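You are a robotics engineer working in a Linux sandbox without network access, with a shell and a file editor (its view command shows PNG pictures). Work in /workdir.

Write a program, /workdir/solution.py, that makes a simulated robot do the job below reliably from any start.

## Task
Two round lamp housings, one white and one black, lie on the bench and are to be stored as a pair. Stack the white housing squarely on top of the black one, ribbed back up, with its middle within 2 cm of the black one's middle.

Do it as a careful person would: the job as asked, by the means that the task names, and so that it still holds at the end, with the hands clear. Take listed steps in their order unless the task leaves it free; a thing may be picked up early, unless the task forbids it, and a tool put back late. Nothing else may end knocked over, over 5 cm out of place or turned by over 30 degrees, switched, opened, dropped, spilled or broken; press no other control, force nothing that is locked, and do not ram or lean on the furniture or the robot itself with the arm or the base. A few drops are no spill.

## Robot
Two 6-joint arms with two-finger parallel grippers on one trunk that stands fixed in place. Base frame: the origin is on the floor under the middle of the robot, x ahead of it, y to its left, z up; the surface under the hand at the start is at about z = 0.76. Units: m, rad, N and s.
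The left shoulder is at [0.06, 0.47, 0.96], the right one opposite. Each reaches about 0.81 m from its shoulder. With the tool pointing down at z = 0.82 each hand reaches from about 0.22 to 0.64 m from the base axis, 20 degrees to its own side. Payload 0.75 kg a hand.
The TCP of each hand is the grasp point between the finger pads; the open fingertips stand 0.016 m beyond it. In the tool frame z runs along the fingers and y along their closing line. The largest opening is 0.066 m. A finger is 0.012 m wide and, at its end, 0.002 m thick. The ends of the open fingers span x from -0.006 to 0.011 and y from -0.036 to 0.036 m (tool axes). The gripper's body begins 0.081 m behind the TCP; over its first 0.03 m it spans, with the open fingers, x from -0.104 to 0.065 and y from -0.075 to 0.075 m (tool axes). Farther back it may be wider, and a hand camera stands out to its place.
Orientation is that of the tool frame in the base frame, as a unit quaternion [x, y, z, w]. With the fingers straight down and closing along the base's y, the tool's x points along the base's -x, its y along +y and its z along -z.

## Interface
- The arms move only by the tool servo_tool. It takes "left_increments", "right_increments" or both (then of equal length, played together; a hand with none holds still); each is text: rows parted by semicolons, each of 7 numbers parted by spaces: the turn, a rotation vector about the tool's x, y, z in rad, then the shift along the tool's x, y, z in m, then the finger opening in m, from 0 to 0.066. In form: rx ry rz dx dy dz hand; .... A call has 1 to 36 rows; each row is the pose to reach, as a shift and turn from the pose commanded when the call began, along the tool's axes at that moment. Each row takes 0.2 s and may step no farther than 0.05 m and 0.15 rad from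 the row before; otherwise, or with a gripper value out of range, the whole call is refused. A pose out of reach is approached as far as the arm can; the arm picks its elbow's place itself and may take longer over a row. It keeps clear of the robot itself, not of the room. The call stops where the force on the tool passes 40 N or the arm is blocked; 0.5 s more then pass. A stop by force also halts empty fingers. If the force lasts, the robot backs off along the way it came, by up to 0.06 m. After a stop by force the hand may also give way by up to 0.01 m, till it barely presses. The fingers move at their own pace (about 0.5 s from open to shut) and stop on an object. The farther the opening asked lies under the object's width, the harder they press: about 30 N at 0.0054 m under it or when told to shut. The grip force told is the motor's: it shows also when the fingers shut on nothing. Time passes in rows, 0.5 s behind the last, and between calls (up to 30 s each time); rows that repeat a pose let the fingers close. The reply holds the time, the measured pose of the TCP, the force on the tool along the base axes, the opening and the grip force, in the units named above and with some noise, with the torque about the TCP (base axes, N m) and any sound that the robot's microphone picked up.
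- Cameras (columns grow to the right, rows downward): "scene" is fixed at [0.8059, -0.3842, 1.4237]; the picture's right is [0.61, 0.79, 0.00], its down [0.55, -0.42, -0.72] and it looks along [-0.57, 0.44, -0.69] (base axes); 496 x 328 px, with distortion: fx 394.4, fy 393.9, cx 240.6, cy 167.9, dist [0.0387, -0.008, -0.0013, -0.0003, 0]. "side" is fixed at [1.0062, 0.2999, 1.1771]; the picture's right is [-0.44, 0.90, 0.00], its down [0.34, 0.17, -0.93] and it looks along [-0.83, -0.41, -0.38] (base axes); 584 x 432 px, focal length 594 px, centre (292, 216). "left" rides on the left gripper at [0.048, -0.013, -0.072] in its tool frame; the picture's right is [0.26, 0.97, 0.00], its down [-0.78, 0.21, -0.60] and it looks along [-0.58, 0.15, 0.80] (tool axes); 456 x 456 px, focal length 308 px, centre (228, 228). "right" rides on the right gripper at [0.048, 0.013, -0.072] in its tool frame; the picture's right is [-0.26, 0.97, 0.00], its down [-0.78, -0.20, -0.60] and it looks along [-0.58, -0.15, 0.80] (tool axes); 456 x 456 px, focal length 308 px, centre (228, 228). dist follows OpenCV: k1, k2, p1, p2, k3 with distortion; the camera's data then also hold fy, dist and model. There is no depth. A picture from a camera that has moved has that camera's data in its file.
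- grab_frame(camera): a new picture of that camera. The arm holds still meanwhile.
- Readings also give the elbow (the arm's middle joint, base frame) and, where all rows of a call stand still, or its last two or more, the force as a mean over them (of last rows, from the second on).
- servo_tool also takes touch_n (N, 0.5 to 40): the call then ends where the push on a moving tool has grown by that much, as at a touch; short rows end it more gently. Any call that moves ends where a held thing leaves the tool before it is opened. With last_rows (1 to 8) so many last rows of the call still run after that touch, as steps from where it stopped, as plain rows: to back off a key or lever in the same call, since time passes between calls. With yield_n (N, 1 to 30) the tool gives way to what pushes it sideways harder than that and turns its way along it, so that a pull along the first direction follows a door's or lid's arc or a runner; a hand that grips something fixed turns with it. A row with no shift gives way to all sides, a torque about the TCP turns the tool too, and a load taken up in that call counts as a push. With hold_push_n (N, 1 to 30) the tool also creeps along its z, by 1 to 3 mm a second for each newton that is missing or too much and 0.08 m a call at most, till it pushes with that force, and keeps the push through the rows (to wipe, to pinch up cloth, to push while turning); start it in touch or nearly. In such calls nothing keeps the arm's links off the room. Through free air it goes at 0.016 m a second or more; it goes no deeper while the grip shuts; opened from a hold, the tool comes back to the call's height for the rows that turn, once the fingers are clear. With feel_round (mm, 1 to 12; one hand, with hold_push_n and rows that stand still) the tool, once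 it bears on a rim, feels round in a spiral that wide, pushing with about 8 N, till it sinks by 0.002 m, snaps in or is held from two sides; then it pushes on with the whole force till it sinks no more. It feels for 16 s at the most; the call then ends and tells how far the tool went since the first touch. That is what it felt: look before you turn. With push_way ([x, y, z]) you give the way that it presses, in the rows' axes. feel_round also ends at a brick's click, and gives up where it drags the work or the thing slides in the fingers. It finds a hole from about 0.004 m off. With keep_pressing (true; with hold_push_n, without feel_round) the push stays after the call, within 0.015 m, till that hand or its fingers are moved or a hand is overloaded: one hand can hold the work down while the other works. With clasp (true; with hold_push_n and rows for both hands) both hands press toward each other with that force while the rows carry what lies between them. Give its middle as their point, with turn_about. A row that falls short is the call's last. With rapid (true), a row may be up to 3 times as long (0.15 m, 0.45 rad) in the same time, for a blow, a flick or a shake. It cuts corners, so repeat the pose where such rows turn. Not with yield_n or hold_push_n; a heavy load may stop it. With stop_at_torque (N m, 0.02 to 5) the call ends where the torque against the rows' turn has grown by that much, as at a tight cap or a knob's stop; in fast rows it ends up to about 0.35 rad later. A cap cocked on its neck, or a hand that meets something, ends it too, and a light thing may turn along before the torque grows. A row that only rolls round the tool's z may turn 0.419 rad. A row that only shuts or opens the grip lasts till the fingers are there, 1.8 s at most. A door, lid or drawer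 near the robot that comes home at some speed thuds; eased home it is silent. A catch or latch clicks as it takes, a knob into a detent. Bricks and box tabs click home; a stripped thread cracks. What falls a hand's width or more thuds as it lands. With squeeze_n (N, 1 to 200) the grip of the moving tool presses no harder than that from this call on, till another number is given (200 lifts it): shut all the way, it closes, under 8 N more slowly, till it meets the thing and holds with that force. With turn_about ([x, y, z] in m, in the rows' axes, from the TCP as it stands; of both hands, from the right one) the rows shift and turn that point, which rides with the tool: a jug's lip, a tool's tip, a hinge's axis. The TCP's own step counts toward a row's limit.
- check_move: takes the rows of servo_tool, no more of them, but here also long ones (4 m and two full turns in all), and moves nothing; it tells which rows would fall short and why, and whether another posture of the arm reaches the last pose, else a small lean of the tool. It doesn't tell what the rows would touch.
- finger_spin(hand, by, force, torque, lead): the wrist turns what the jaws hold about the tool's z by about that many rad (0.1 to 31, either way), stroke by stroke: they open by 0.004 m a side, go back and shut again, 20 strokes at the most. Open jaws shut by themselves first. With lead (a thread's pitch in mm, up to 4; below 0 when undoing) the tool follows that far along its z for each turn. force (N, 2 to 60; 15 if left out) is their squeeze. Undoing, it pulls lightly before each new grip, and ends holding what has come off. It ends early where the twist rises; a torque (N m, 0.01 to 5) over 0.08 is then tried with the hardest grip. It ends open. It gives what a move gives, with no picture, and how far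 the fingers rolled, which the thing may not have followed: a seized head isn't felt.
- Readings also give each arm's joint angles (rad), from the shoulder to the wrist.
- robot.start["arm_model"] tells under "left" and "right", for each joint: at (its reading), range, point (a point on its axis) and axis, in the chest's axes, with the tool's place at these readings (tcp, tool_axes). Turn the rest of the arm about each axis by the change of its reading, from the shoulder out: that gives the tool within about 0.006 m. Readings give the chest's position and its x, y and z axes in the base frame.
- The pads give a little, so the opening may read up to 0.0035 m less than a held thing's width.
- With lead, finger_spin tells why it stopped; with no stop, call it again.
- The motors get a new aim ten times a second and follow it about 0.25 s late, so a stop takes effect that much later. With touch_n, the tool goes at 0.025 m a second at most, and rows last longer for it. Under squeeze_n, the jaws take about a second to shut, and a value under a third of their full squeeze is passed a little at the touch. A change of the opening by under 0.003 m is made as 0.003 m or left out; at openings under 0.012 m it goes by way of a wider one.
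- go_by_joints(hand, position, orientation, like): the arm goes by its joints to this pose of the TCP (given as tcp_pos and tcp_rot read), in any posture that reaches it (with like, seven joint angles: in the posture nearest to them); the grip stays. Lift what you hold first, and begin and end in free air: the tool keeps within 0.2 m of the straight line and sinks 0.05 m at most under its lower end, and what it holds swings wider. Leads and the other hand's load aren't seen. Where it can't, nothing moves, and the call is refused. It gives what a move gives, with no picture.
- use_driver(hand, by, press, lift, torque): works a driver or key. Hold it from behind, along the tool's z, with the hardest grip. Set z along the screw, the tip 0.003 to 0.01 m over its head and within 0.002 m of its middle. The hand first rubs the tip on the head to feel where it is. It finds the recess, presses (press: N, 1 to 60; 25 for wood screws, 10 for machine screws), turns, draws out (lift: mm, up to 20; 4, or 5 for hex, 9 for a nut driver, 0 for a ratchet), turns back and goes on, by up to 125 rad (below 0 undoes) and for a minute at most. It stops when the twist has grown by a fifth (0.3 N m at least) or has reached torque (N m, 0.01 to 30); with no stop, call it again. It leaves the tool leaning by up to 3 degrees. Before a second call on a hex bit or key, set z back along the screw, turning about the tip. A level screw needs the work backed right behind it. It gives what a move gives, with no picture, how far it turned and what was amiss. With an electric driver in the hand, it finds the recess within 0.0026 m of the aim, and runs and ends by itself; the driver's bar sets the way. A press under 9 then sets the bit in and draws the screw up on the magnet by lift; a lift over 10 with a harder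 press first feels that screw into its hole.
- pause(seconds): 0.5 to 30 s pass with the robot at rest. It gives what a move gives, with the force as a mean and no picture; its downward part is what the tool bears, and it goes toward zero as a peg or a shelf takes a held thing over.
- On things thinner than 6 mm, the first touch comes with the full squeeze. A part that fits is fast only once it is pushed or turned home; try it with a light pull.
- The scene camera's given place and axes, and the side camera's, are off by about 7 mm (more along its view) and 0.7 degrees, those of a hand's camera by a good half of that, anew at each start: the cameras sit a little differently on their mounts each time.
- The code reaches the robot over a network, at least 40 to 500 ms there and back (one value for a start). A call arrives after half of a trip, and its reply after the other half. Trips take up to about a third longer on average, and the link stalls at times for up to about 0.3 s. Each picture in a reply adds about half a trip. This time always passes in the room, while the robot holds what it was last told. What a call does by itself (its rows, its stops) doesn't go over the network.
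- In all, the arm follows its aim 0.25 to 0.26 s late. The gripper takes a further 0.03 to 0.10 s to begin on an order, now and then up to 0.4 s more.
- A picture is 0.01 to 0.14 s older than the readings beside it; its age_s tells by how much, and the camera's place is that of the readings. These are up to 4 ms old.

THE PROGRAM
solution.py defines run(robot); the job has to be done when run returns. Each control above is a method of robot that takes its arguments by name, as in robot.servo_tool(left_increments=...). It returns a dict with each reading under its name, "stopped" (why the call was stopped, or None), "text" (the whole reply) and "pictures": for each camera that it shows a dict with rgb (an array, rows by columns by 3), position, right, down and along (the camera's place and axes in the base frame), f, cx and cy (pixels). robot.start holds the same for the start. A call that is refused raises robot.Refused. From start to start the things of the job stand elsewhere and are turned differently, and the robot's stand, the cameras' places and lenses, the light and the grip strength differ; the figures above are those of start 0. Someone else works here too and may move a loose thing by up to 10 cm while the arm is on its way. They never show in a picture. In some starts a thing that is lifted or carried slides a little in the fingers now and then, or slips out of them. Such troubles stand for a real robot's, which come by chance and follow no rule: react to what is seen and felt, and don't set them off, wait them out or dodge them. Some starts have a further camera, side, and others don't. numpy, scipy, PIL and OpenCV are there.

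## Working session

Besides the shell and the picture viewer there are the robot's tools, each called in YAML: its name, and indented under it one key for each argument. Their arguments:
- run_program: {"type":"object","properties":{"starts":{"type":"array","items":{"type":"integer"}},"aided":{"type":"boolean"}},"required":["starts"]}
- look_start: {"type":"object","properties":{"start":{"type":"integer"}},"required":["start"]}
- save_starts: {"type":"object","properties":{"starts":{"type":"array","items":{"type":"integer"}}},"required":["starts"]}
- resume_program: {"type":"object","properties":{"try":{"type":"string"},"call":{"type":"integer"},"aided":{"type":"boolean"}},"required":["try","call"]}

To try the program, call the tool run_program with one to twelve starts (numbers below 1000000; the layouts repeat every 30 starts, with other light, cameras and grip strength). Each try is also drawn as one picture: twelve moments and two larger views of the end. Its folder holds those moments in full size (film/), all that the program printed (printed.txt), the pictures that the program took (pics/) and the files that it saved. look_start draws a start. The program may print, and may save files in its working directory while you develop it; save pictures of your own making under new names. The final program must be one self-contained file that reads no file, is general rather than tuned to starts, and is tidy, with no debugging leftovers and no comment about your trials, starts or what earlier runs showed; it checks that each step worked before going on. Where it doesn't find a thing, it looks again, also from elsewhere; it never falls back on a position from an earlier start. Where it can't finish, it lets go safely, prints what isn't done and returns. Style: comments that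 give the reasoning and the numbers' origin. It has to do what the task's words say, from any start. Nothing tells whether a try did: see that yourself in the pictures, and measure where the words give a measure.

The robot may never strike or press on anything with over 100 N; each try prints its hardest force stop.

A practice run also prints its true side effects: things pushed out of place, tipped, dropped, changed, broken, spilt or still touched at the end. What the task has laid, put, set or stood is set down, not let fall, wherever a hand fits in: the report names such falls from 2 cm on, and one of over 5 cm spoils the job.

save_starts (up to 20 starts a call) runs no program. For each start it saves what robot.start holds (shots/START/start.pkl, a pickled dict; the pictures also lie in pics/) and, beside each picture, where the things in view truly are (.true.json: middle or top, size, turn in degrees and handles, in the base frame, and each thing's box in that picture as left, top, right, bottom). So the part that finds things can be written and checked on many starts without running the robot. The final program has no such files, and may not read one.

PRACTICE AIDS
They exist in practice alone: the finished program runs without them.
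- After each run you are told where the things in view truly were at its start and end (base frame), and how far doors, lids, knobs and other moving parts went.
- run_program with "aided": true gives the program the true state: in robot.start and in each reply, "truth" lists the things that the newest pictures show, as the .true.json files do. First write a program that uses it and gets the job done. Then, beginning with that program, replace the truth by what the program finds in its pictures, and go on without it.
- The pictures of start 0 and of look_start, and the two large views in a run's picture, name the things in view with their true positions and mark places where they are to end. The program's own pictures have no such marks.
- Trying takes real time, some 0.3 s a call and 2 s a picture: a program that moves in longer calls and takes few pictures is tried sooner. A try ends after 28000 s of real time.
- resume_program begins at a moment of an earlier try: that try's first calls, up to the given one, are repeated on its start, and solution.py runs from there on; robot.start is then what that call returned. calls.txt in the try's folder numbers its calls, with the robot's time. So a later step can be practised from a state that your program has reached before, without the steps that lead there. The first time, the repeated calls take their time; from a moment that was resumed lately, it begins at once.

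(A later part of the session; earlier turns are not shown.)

View /workdir/dev/m.png

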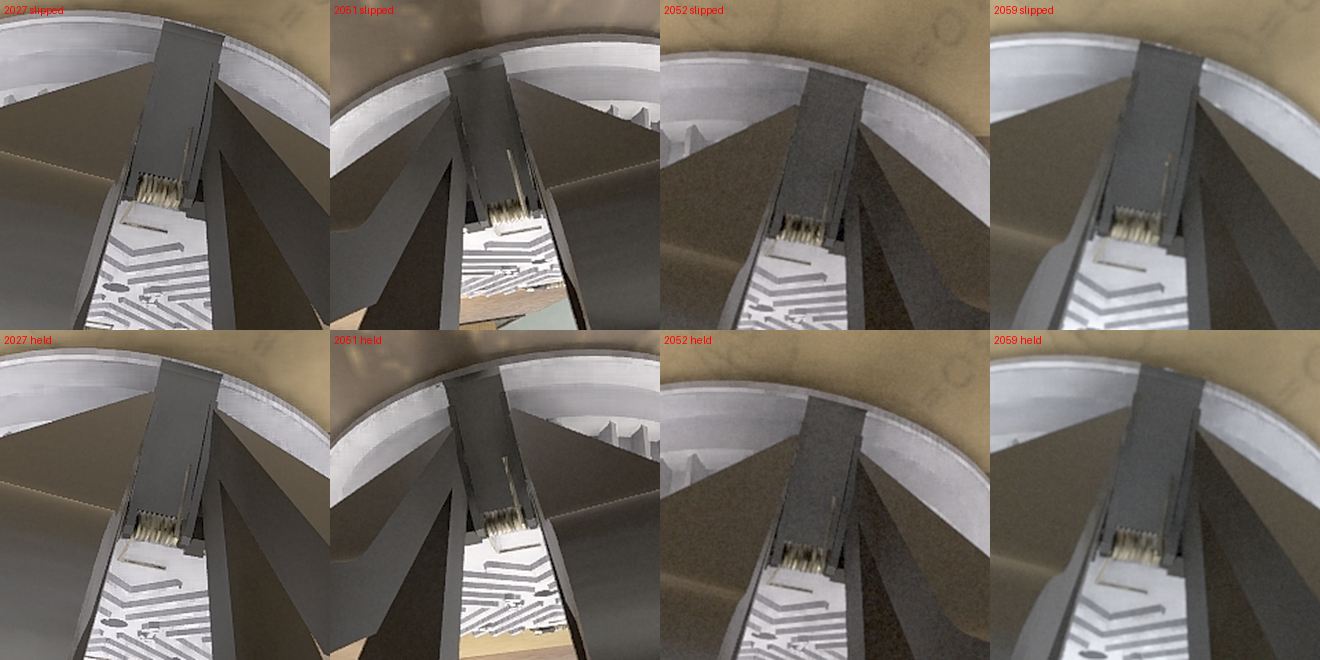

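run_program:
  starts: [2061,2062,2063,2064,2065,2066,2067,2068,2069]

```text
start 2061: the program ran to its end; ended at 214 s after 128 calls; force stops 0; side effects: none; picture: runs/044_start2061/film.png
truly, at the start (base frame, m): downlight housing middle [0.518, 0.172, 0.781], turned 140.0 degrees; downlight housing middle [0.452, -0.157, 0.78], turned 17.0 degrees; spring clip middle [0.376, -0.181, 0.783], turned to -0.0 degrees (shut 0.0, open 145.0); spring clip middle [0.458, 0.223, 0.785], turned to -0.0 degrees (shut 0.0, open 145.0); spring clip middle [0.528, -0.133, 0.783], turned to -0.0 degrees (shut 0.0, open 145.0); spring clip middle [0.579, 0.121, 0.783], turned to -0.0 degrees (shut 0.0, open 145.0)
truly, at the end (base frame, m): downlight housing middle [0.453, -0.157, 0.819], turned 106.0 degrees; downlight housing middle [0.452, -0.157, 0.78], turned 17.0 degrees; spring clip middle [0.474, -0.233, 0.822], turned to -0.0 degrees (shut 0.0, open 145.0); spring clip middle [0.432, -0.081, 0.822], turned to -0.0 degrees (shut 0.0, open 145.0); spring clip middle [0.376, -0.181, 0.783], turned to -0.0 degrees (shut 0.0, open 145.0); spring clip middle [0.528, -0.133, 0.783], turned to -0.0 degrees (shut 0.0, open 145.0); polybag middle [0.425, -0.696, 0.76]
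truly, parts that move: spring clip turns from 0 (shut) to 145 (open) degrees: -0 at the start, -0 to -0 on the way, -0 at the end; spring clip turns from 0 (shut) to 145 (open) degrees: -0 at the start, -0 to -0 on the way, -0 at the end; spring clip turns from 0 (shut) to 145 (open) degrees: -0 at the start, -0 to -0 on the way, -0 at the end; spring clip turns from 0 (shut) to 145 (open) degrees: -0 at the start, -0 to -0 on the way, -0 at the end; spring clip turns from 0 (shut) to 145 (open) degrees: -0 at the start, -0 to -0 on the way, -0 at the end; spring clip turns from 0 (shut) to 145 (open) degrees: 0.9 at the start, 0.9 to 0.9 on the way, 0.9 at the end; spring clip turns from 0 (shut) to 145 (open) degrees: -0 at the start, -0 to -0 on the way, -0 at the end; spring clip turns from 0 (shut) to 145 (open) degrees: -0 at the start, -0 to -0 on the way, -0 at the end
The left hand carries the white housing beside the black one.
The right hand carries the white housing onto the black one.
Done: the white housing lies on the black one, 1 mm off its middle and 0 degrees off level.

start 2062: the program ran to its end; ended at 200 s after 123 calls; force stops 0; side effects: none; picture: runs/044_start2062/film.png
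truly, at the start (base frame, m): downlight housing middle [0.568, 0.172, 0.781], turned 140.0 degrees; downlight housing middle [0.433, -0.193, 0.78], turned 138.0 degrees; spring clip middle [0.374, -0.14, 0.783], turned to -0.0 degrees (shut 0.0, open 145.0); spring clip middle [0.492, -0.246, 0.783], turned to -0.0 degrees (shut 0.0, open 145.0); spring clip middle [0.629, 0.121, 0.783], turned to -0.0 degrees (shut 0.0, open 145.0)
truly, at the end (base frame, m): downlight housing middle [0.433, -0.193, 0.819], turned 109.0 degrees; downlight housing middle [0.433, -0.193, 0.78], turned 138.0 degrees; spring clip middle [0.458, -0.268, 0.822], turned to -0.0 degrees (shut 0.0, open 145.0); spring clip middle [0.407, -0.118, 0.822], turned to -0.0 degrees (shut 0.0, open 145.0); spring clip middle [0.492, -0.246, 0.783], turned to -0.0 degrees (shut 0.0, open 145.0); spring clip middle [0.374, -0.14, 0.783], turned to -0.0 degrees (shut 0.0, open 145.0); polybag middle [0.475, -0.696, 0.76]
truly, parts that move: spring clip turns from 0 (shut) to 145 (open) degrees: -0 at the start, -0 to -0 on the way, -0 at the end; spring clip turns from 0 (shut) to 145 (open) degrees: -0 at the start, -0 to -0 on the way, -0 at the end; spring clip turns from 0 (shut) to 145 (open) degrees: -0 at the start, -0 to -0 on the way, -0 at the end; spring clip turns from 0 (shut) to 145 (open) degrees: -0 at the start, -0 to -0 on the way, -0 at the end; spring clip turns from 0 (shut) to 145 (open) degrees: -0 at the start, -0 to -0 on the way, -0 at the end; spring clip turns from 0 (shut) to 145 (open) degrees: 0.8 at the start, 0.8 to 0.8 on the way, 0.8 at the end; spring clip turns from 0 (shut) to 145 (open) degrees: -0 at the start, -0 to -0 on the way, -0 at the end; spring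 clip turns from 0 (shut) to 145 (open) degrees: -0 at the start, -0 to -0 on the way, -0 at the end
The left hand carries the white housing beside the black one.
The right hand carries the white housing onto the black one.
Done: the white housing lies on the black one, 1 mm off its middle and 0 degrees off level.

start 2063: the program ran to its end; ended at 231 s after 168 calls; force stops 0; side effects: none; picture: runs/044_start2063/film.png
truly, at the start (base frame, m): downlight housing middle [0.518, 0.172, 0.781], turned 140.0 degrees; downlight housing middle [0.469, -0.138, 0.78], turned -67.0 degrees; spring clip middle [0.458, 0.223, 0.785], turned to -0.0 degrees (shut 0.0, open 145.0); spring clip middle [0.438, -0.065, 0.783], turned to -0.0 degrees (shut 0.0, open 145.0); spring clip middle [0.579, 0.121, 0.783], turned to -0.0 degrees (shut 0.0, open 145.0); spring clip middle [0.5, -0.211, 0.783], turned to -0.0 degrees (shut 0.0, open 145.0)
truly, at the end (base frame, m): downlight housing middle [0.468, -0.138, 0.819], turned 119.0 degrees; downlight housing middle [0.469, -0.138, 0.78], turned -67.0 degrees; spring clip middle [0.43, -0.069, 0.822], turned to -0.0 degrees (shut 0.0, open 145.0); spring clip middle [0.507, -0.208, 0.822], turned to -0.0 degrees (shut 0.0, open 145.0); spring clip middle [0.438, -0.065, 0.783], turned to -0.0 degrees (shut 0.0, open 145.0); spring clip middle [0.5, -0.211, 0.783], turned to -0.0 degrees (shut 0.0, open 145.0)
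truly, parts that move: spring clip turns from 0 (shut) to 145 (open) degrees: -0 at the start, -0 to -0 on the way, -0 at the end; spring clip turns from 0 (shut) to 145 (open) degrees: -0 at the start, -0 to -0 on the way, -0 at the end; spring clip turns from 0 (shut) to 145 (open) degrees: -0 at the start, -0 to -0 on the way, -0 at the end; spring clip turns from 0 (shut) to 145 (open) degrees: -0 at the start, -0 to -0 on the way, -0 at the end; spring clip turns from 0 (shut) to 145 (open) degrees: -0 at the start, -0 to -0 on the way, -0 at the end; spring clip turns from 0 (shut) to 145 (open) degrees: -0 at the start, -0 to -0 on the way, -0 at the end; spring clip turns from 0 (shut) to 145 (open) degrees: 1 at the start, 1 to 1 on the way, 1 at the end; spring clip turns from 0 (shut) to 145 (open) degrees: -0 at the start, -0 to -0 on the way, -0 at the end
The left hand carries the white housing beside the black one.
The right hand carries the white housing onto the black one.
Setting it down, as the white housing has swung down in the fingers.
The left hand carries the white housing onto the black one.
Done: the white housing lies on the black one, 1 mm off its middle and 1 degrees off level.

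start 2064: the program ran to its end; ended at 93 s after 71 calls; force stops 0; side effects: none; picture: runs/044_start2064/film.png
truly, at the start (base frame, m): downlight housing middle [0.468, 0.222, 0.781], turned 140.0 degrees; downlight housing middle [0.401, -0.054, 0.781], turned -65.0 degrees; spring clip middle [0.367, 0.018, 0.784], turned to -0.0 degrees (shut 0.0, open 145.0); spring clip middle [0.435, -0.126, 0.783], turned to -0.0 degrees (shut 0.0, open 145.0); spring clip middle [0.408, 0.273, 0.785], turned to -0.0 degrees (shut 0.0, open 145.0); spring clip middle [0.529, 0.171, 0.783], turned to -0.0 degrees (shut 0.0, open 145.0)
truly, at the end (base frame, m): downlight housing middle [0.4, -0.055, 0.82], turned 139.0 degrees; downlight housing middle [0.401, -0.054, 0.781], turned -65.0 degrees; spring clip middle [0.341, -0.003, 0.823], turned to -0.0 degrees (shut 0.0, open 145.0); spring clip middle [0.46, -0.107, 0.823], turned to -0.0 degrees (shut 0.0, open 145.0); spring clip middle [0.367, 0.018, 0.784], turned to -0.0 degrees (shut 0.0, open 145.0); spring clip middle [0.435, -0.126, 0.783], turned to -0.0 degrees (shut 0.0, open 145.0)
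truly, parts that move: spring clip turns from 0 (shut) to 145 (open) degrees: -0 at the start, -0 to -0 on the way, -0 at the end; spring clip turns from 0 (shut) to 145 (open) degrees: -0 at the start, -0 to -0 on the way, -0 at the end; spring clip turns from 0 (shut) to 145 (open) degrees: -0 at the start, -0 to -0 on the way, -0 at the end; spring clip turns from 0 (shut) to 145 (open) degrees: -0 at the start, -0 to -0 on the way, -0 at the end; spring clip turns from 0 (shut) to 145 (open) degrees: -0 at the start, -0 to -0 on the way, -0 at the end; spring clip turns from 0 (shut) to 145 (open) degrees: -0 at the start, -0 to -0 on the way, -0 at the end; spring clip turns from 0 (shut) to 145 (open) degrees: 0.2 at the start, 0.2 to 0.2 on the way, 0.2 at the end; spring clip turns from 0 (shut) to 145 (open) degrees: 1.2 at the start, 1.2 to 1.2 on the way, 1.2 at the end
The left hand carries the white housing onto the black one.
Done: the white housing lies on the black one, 1 mm off its middle and 1 degrees off level.

start 2065: the program ran to its end; ended at 164 s after 120 calls; force stops 0; side effects: none; picture: runs/044_start2065/film.png
truly, at the start (base frame, m): downlight housing middle [0.468, 0.122, 0.781], turned 140.0 degrees; downlight housing middle [0.369, -0.191, 0.78], turned -32.0 degrees; spring clip middle [0.408, 0.173, 0.785], turned to -0.0 degrees (shut 0.0, open 145.0); spring clip middle [0.302, -0.149, 0.783], turned to -0.0 degrees (shut 0.0, open 145.0); spring clip middle [0.529, 0.071, 0.783], turned to -0.0 degrees (shut 0.0, open 145.0); spring clip middle [0.436, -0.233, 0.783], turned to -0.0 degrees (shut 0.0, open 145.0)
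truly, at the end (base frame, m): downlight housing middle [0.369, -0.191, 0.819], turned 122.0 degrees; downlight housing middle [0.369, -0.191, 0.78], turned -32.0 degrees; spring clip middle [0.411, -0.259, 0.822], turned to -0.0 degrees (shut 0.0, open 145.0); spring clip middle [0.328, -0.124, 0.822], turned to -0.0 degrees (shut 0.0, open 145.0); spring clip middle [0.436, -0.233, 0.783], turned to -0.0 degrees (shut 0.0, open 145.0); spring clip middle [0.302, -0.149, 0.783], turned to -0.0 degrees (shut 0.0, open 145.0)
truly, parts that move: spring clip turns from 0 (shut) to 145 (open) degrees: -0 at the start, -0 to -0 on the way, -0 at the end; spring clip turns from 0 (shut) to 145 (open) degrees: -0 at the start, -0 to -0 on the way, -0 at the end; spring clip turns from 0 (shut) to 145 (open) degrees: -0 at the start, -0 to -0 on the way, -0 at the end; spring clip turns from 0 (shut) to 145 (open) degrees: -0 at the start, -0 to -0 on the way, -0 at the end; spring clip turns from 0 (shut) to 145 (open) degrees: -0 at the start, -0 to -0 on the way, -0 at the end; spring clip turns from 0 (shut) to 145 (open) degrees: -0 at the start, -0 to -0 on the way, -0 at the end; spring clip turns from 0 (shut) to 145 (open) degrees: -0 at the start, -0 to -0 on the way, -0 at the end; spring clip turns from 0 (shut) to 145 (open) degrees: -0 at the start, -0 to -0 on the way, -0 at the end
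The left hand carries the white housing beside the black one.
The right hand carries the white housing onto the black one.
Done: the white housing lies on the black one, 0 mm off its middle and 0 degrees off level.

start 2066: the program ran to its end; ended at 167 s after 105 calls; force stops 0; side effects: none; picture: runs/044_start2066/film.png
truly, at the start (base frame, m): downlight housing middle [0.518, 0.172, 0.781], turned 140.0 degrees; downlight housing middle [0.456, -0.131, 0.78], turned 14.0 degrees; spring clip middle [0.379, -0.15, 0.783], turned to -0.0 degrees (shut 0.0, open 145.0); spring clip middle [0.533, -0.112, 0.783], turned to -0.0 degrees (shut 0.0, open 145.0); spring clip middle [0.458, 0.223, 0.785], turned to -0.0 degrees (shut 0.0, open 145.0); spring clip middle [0.579, 0.121, 0.783], turned to -0.0 degrees (shut 0.0, open 145.0)
truly, at the end (base frame, m): downlight housing middle [0.456, -0.131, 0.819], turned 90.0 degrees; downlight housing middle [0.456, -0.131, 0.78], turned 14.0 degrees; spring clip middle [0.456, -0.211, 0.822], turned to -0.0 degrees (shut 0.0, open 145.0); spring clip middle [0.456, -0.052, 0.822], turned to -0.0 degrees (shut 0.0, open 145.0); spring clip middle [0.379, -0.15, 0.783], turned to -0.0 degrees (shut 0.0, open 145.0); spring clip middle [0.533, -0.112, 0.783], turned to -0.0 degrees (shut 0.0, open 145.0)
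truly, parts that move: spring clip turns from 0 (shut) to 145 (open) degrees: -0 at the start, -0 to -0 on the way, -0 at the end; spring clip turns from 0 (shut) to 145 (open) degrees: -0 at the start, -0 to -0 on the way, -0 at the end; spring clip turns from 0 (shut) to 145 (open) degrees: -0 at the start, -0 to -0 on the way, -0 at the end; spring clip turns from 0 (shut) to 145 (open) degrees: -0 at the start, -0 to -0 on the way, -0 at the end; spring clip turns from 0 (shut) to 145 (open) degrees: -0 at the start, -0 to -0 on the way, -0 at the end; spring clip turns from 0 (shut) to 145 (open) degrees: -0 at the start, -0 to -0 on the way, -0 at the end; spring clip turns from 0 (shut) to 145 (open) degrees: -0 at the start, -0 to -0 on the way, -0 at the end; spring clip turns from 0 (shut) to 145 (open) degrees: 0.7 at the start, 0.7 to 0.7 on the way, 0.7 at the end
The left hand carries the white housing beside the black one.
The right hand carries the white housing onto the black one.
Done: the white housing lies on the black one, 0 mm off its middle and 1 degrees off level.

start 2067: the program ran to its end; ended at 156 s after 111 calls; force stops 0; side effects: none; picture: runs/044_start2067/film.png
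truly, at the start (base frame, m): downlight housing middle [0.518, 0.172, 0.781], turned 140.0 degrees; downlight housing middle [0.465, -0.154, 0.78], turned 129.0 degrees; spring clip middle [0.415, -0.092, 0.783], turned to -0.0 degrees (shut 0.0, open 145.0); spring clip middle [0.458, 0.223, 0.785], turned to -0.0 degrees (shut 0.0, open 145.0); spring clip middle [0.515, -0.216, 0.783], turned to -0.0 degrees (shut 0.0, open 145.0); spring clip middle [0.579, 0.121, 0.783], turned to -0.0 degrees (shut 0.0, open 145.0)
truly, at the end (base frame, m): downlight housing middle [0.465, -0.155, 0.819], turned 94.0 degrees; downlight housing middle [0.465, -0.154, 0.78], turned 129.0 degrees; spring clip middle [0.471, -0.234, 0.822], turned to -0.0 degrees (shut 0.0, open 145.0); spring clip middle [0.459, -0.076, 0.822], turned to -0.0 degrees (shut 0.0, open 145.0); spring clip middle [0.416, -0.092, 0.783], turned to -0.0 degrees (shut 0.0, open 145.0); spring clip middle [0.515, -0.216, 0.783], turned to -0.0 degrees (shut 0.0, open 145.0)
truly, parts that move: spring clip turns from 0 (shut) to 145 (open) degrees: -0 at the start, -0 to -0 on the way, -0 at the end; spring clip turns from 0 (shut) to 145 (open) degrees: -0 at the start, -0 to -0 on the way, -0 at the end; spring clip turns from 0 (shut) to 145 (open) degrees: -0 at the start, -0 to -0 on the way, -0 at the end; spring clip turns from 0 (shut) to 145 (open) degrees: -0 at the start, -0 to -0 on the way, -0 at the end; spring clip turns from 0 (shut) to 145 (open) degrees: -0 at the start, -0 to -0 on the way, -0 at the end; spring clip turns from 0 (shut) to 145 (open) degrees: -0 at the start, -0 to -0 on the way, -0 at the end; spring clip turns from 0 (shut) to 145 (open) degrees: -0 at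 the start, -0 to -0 on the way, -0 at the end; spring clip turns from 0 (shut) to 145 (open) degrees: 1.2 at the start, 1.2 to 1.2 on the way, 1.2 at the end
The left hand carries the white housing beside the black one.
The right hand carries the white housing onto the black one.
Done: the white housing lies on the black one, 1 mm off its middle and 1 degrees off level.

start 2068: the program ran to its end; ended at 382 s after 229 calls; force stops 0; side effects: none; picture: runs/044_start2068/film.png
truly, at the start (base frame, m): downlight housing middle [0.518, 0.172, 0.781], turned 140.0 degrees; downlight housing middle [0.411, -0.229, 0.78], turned -18.0 degrees; spring clip middle [0.335, -0.205, 0.783], turned to -0.0 degrees (shut 0.0, open 145.0); spring clip middle [0.486, -0.253, 0.783], turned to -0.0 degrees (shut 0.0, open 145.0); spring clip middle [0.458, 0.223, 0.785], turned to -0.0 degrees (shut 0.0, open 145.0); spring clip middle [0.579, 0.121, 0.783], turned to -0.0 degrees (shut 0.0, open 145.0)
truly, at the end (base frame, m): downlight housing middle [0.429, -0.24, 0.819], turned 119.0 degrees; downlight housing middle [0.429, -0.239, 0.78], turned -15.0 degrees; spring clip middle [0.467, -0.31, 0.822], turned to -0.0 degrees (shut 0.0, open 145.0); spring clip middle [0.391, -0.171, 0.822], turned to -0.0 degrees (shut 0.0, open 145.0); spring clip middle [0.505, -0.26, 0.783], turned to -0.0 degrees (shut 0.0, open 145.0); spring clip middle [0.352, -0.219, 0.783], turned to -0.0 degrees (shut 0.0, open 145.0); polybag middle [0.425, -0.696, 0.76]; polybag middle [0.73, -0.676, 0.76]
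truly, parts that move: spring clip turns from 0 (shut) to 145 (open) degrees: -0 at the start, -0 to -0 on the way, -0 at the end; spring clip turns from 0 (shut) to 145 (open) degrees: -0 at the start, -0 to -0 on the way, -0 at the end; spring clip turns from 0 (shut) to 145 (open) degrees: -0 at the start, -0 to -0 on the way, -0 at the end; spring clip turns from 0 (shut) to 145 (open) degrees: -0 at the start, -0 to -0 on the way, -0 at the end; spring clip turns from 0 (shut) to 145 (open) degrees: -0 at the start, -0 to -0 on the way, -0 at the end; spring clip turns from 0 (shut) to 145 (open) degrees: 1.2 at the start, 1.2 to 1.2 on the way, 1.2 at the end; spring clip turns from 0 (shut) to 145 (open) degrees: -0 at the start, -0 to -0 on the way, -0 at the end; spring clip turns from 0 (shut) to 145 (open) degrees: -0 at the start, -0 to -0 on the way, -0 at the end
The left hand carries the white housing beside the black one.
The right hand carries the white housing onto the black one.
Looking again, as a move did not run to its end: stopped in row 6 (right hand): the held thing left the tool; the commanded pose is now the measured one.
The right hand carries the white housing onto the black one.
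Setting it down, as the white housing has swung down in the fingers.
Seating it again, as it lies on the black one 25 mm off its middle and 18 degrees off level.
The right hand carries the white housing onto the black one.
Seating it again, as it lies on the black one 6 mm off its middle and 4 degrees off level.
The right hand carries the white housing onto the black one.
Done: the white housing lies on the black one, 1 mm off its middle and 1 degrees off level.

start 2069: the program ran to its end; ended at 167 s after 107 calls; force stops 0; side effects: none; picture: runs/044_start2069/film.png
truly, at the start (base frame, m): downlight housing middle [0.518, 0.272, 0.781], turned 140.0 degrees; downlight housing middle [0.392, -0.111, 0.78], turned 78.0 degrees; spring clip middle [0.408, -0.033, 0.783], turned to -0.0 degrees (shut 0.0, open 145.0); spring clip middle [0.376, -0.189, 0.783], turned to -0.0 degrees (shut 0.0, open 145.0); spring clip middle [0.458, 0.323, 0.785], turned to -0.0 degrees (shut 0.0, open 145.0); spring clip middle [0.579, 0.221, 0.783], turned to -0.0 degrees (shut 0.0, open 145.0)
truly, at the end (base frame, m): downlight housing middle [0.392, -0.111, 0.819], turned 129.0 degrees; downlight housing middle [0.392, -0.111, 0.78], turned 78.0 degrees; spring clip middle [0.342, -0.05, 0.822], turned to -0.0 degrees (shut 0.0, open 145.0); spring clip middle [0.441, -0.173, 0.822], turned to -0.0 degrees (shut 0.0, open 145.0); spring clip middle [0.408, -0.033, 0.783], turned to -0.0 degrees (shut 0.0, open 145.0); spring clip middle [0.376, -0.189, 0.783], turned to -0.0 degrees (shut 0.0, open 145.0); polybag middle [0.425, -0.596, 0.76]; polybag middle [0.73, -0.576, 0.76]
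truly, parts that move: spring clip turns from 0 (shut) to 145 (open) degrees: -0 at the start, -0 to -0 on the way, -0 at the end; spring clip turns from 0 (shut) to 145 (open) degrees: -0 at the start, -0 to -0 on the way, -0 at the end; spring clip turns from 0 (shut) to 145 (open) degrees: -0 at the start, -0 to -0 on the way, -0 at the end; spring clip turns from 0 (shut) to 145 (open) degrees: -0 at the start, -0 to -0 on the way, -0 at the end; spring clip turns from 0 (shut) to 145 (open) degrees: -0 at the start, -0 to -0 on the way, -0 at the end; spring clip turns from 0 (shut) to 145 (open) degrees: -0 at the start, -0 to -0 on the way, -0 at the end; spring clip turns from 0 (shut) to 145 (open) degrees: -0 at the start, -0 to -0 on the way, -0 at the end; spring clip turns from 0 (shut) to 145 (open) degrees: 0.7 at the start, 0.7 to 0.7 on the way, 0.7 at the end
The left hand carries the white housing onto the black one.
Done: the white housing lies on the black one, 0 mm off its middle and 0 degrees off level.
```

View /workdir/runs/044_start2068/film.png

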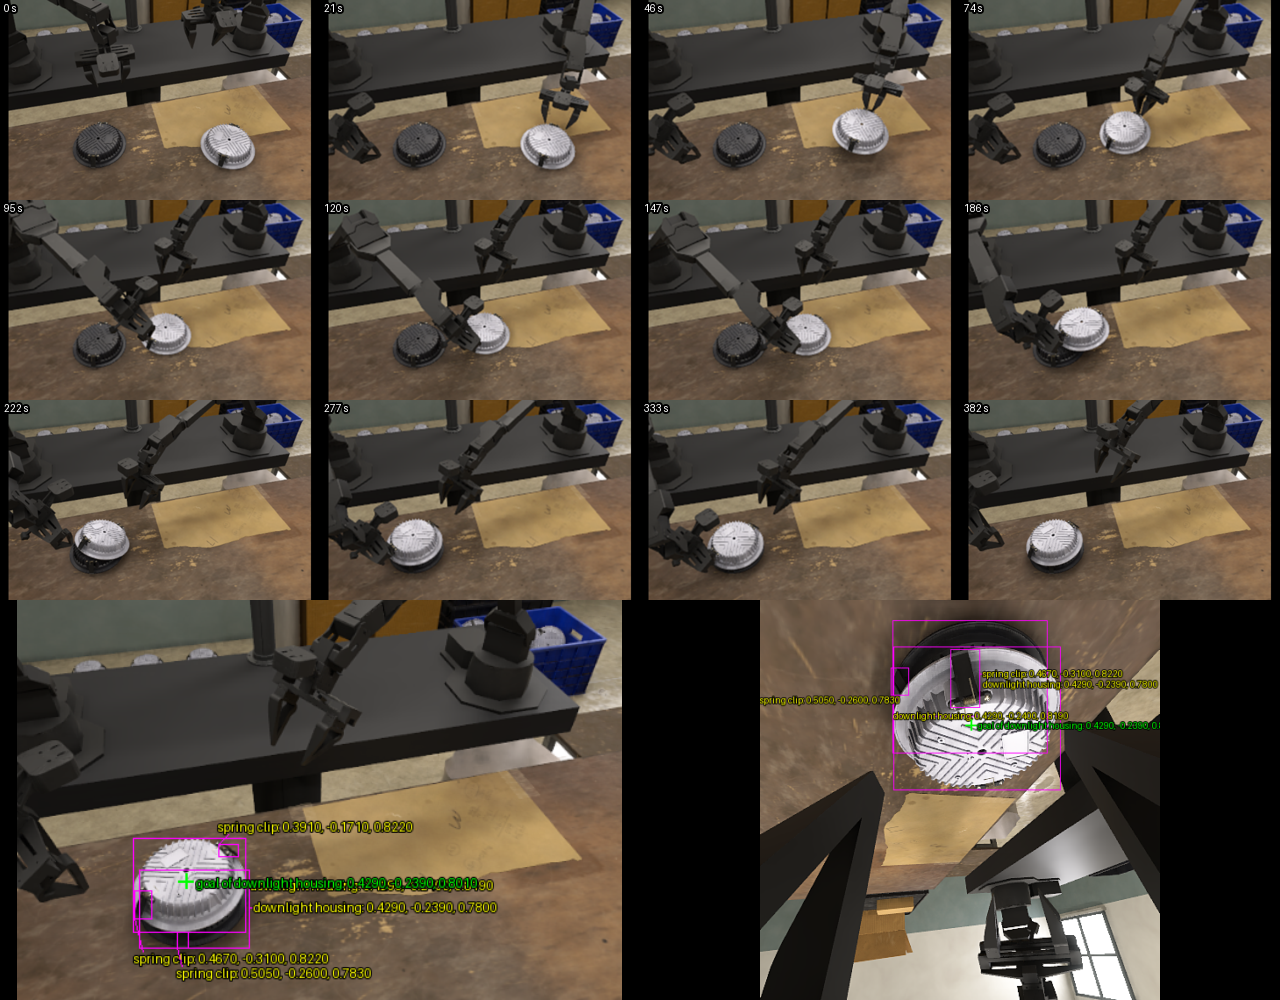

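```bash
cd /workdir && cmp solution.py dev/final_v4.py && for d in runs/04[1-4]_*; do cmp -s solution.py $d/solution.py || echo differs $d; done; ls -d runs/04[1-4]_* | wc -l; python3 -m pyflakes solution.py 2>&1 | head; grep -n -E "^import|^from|print\(" solution.py; for k in "left the tool" "swung down" "Seating it again" "not where it was" "Done:"; do echo "$k: $(grep -l "$k" runs/04[1-4]_*/printed.txt | sed 's/.*start\([0-9]*\).*/\1/' | tr '\n' ' ')"; done
```

```text
30
python3.13: No module named pyflakes
15:from collections import Counter
16:from contextlib import suppress
18:import cv2
19:import numpy as np
20:from scipy.optimize import least_squares
21:from scipy.spatial.transform import Rotation
1039:        print(f"The {hand} hand carries the white housing {where} the black one.")
1054:            print(f"Setting it down, as {trouble}.")
1177:                    print(f"While letting go, {trouble}.")
1196:                print(f"Seating it again, as it lies on the black one {in_words(offset, lean)}.")
1199:            print(f"Looking again, as {trouble}.")
1204:        print(f"{verdict}: the white housing lies on the black one, {in_words(offset, lean)}.")
1206:        print("Not done: the white housing is not seen on the black one within 2 cm of its middle.")
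left the tool: 2027 2051 2052 2059 2068 
swung down: 2040 2063 2068 
Seating it again: 2046 2068 
not where it was: 2048 
Done:: 2014 2027 2040 2041 2042 2043 2045 2046 2047 2048 2049 2050 2051 2052 2053 2054 2055 2056 2058 2059 2060 2061 2062 2063 2064 2065 2066 2067 2068 2069 
```

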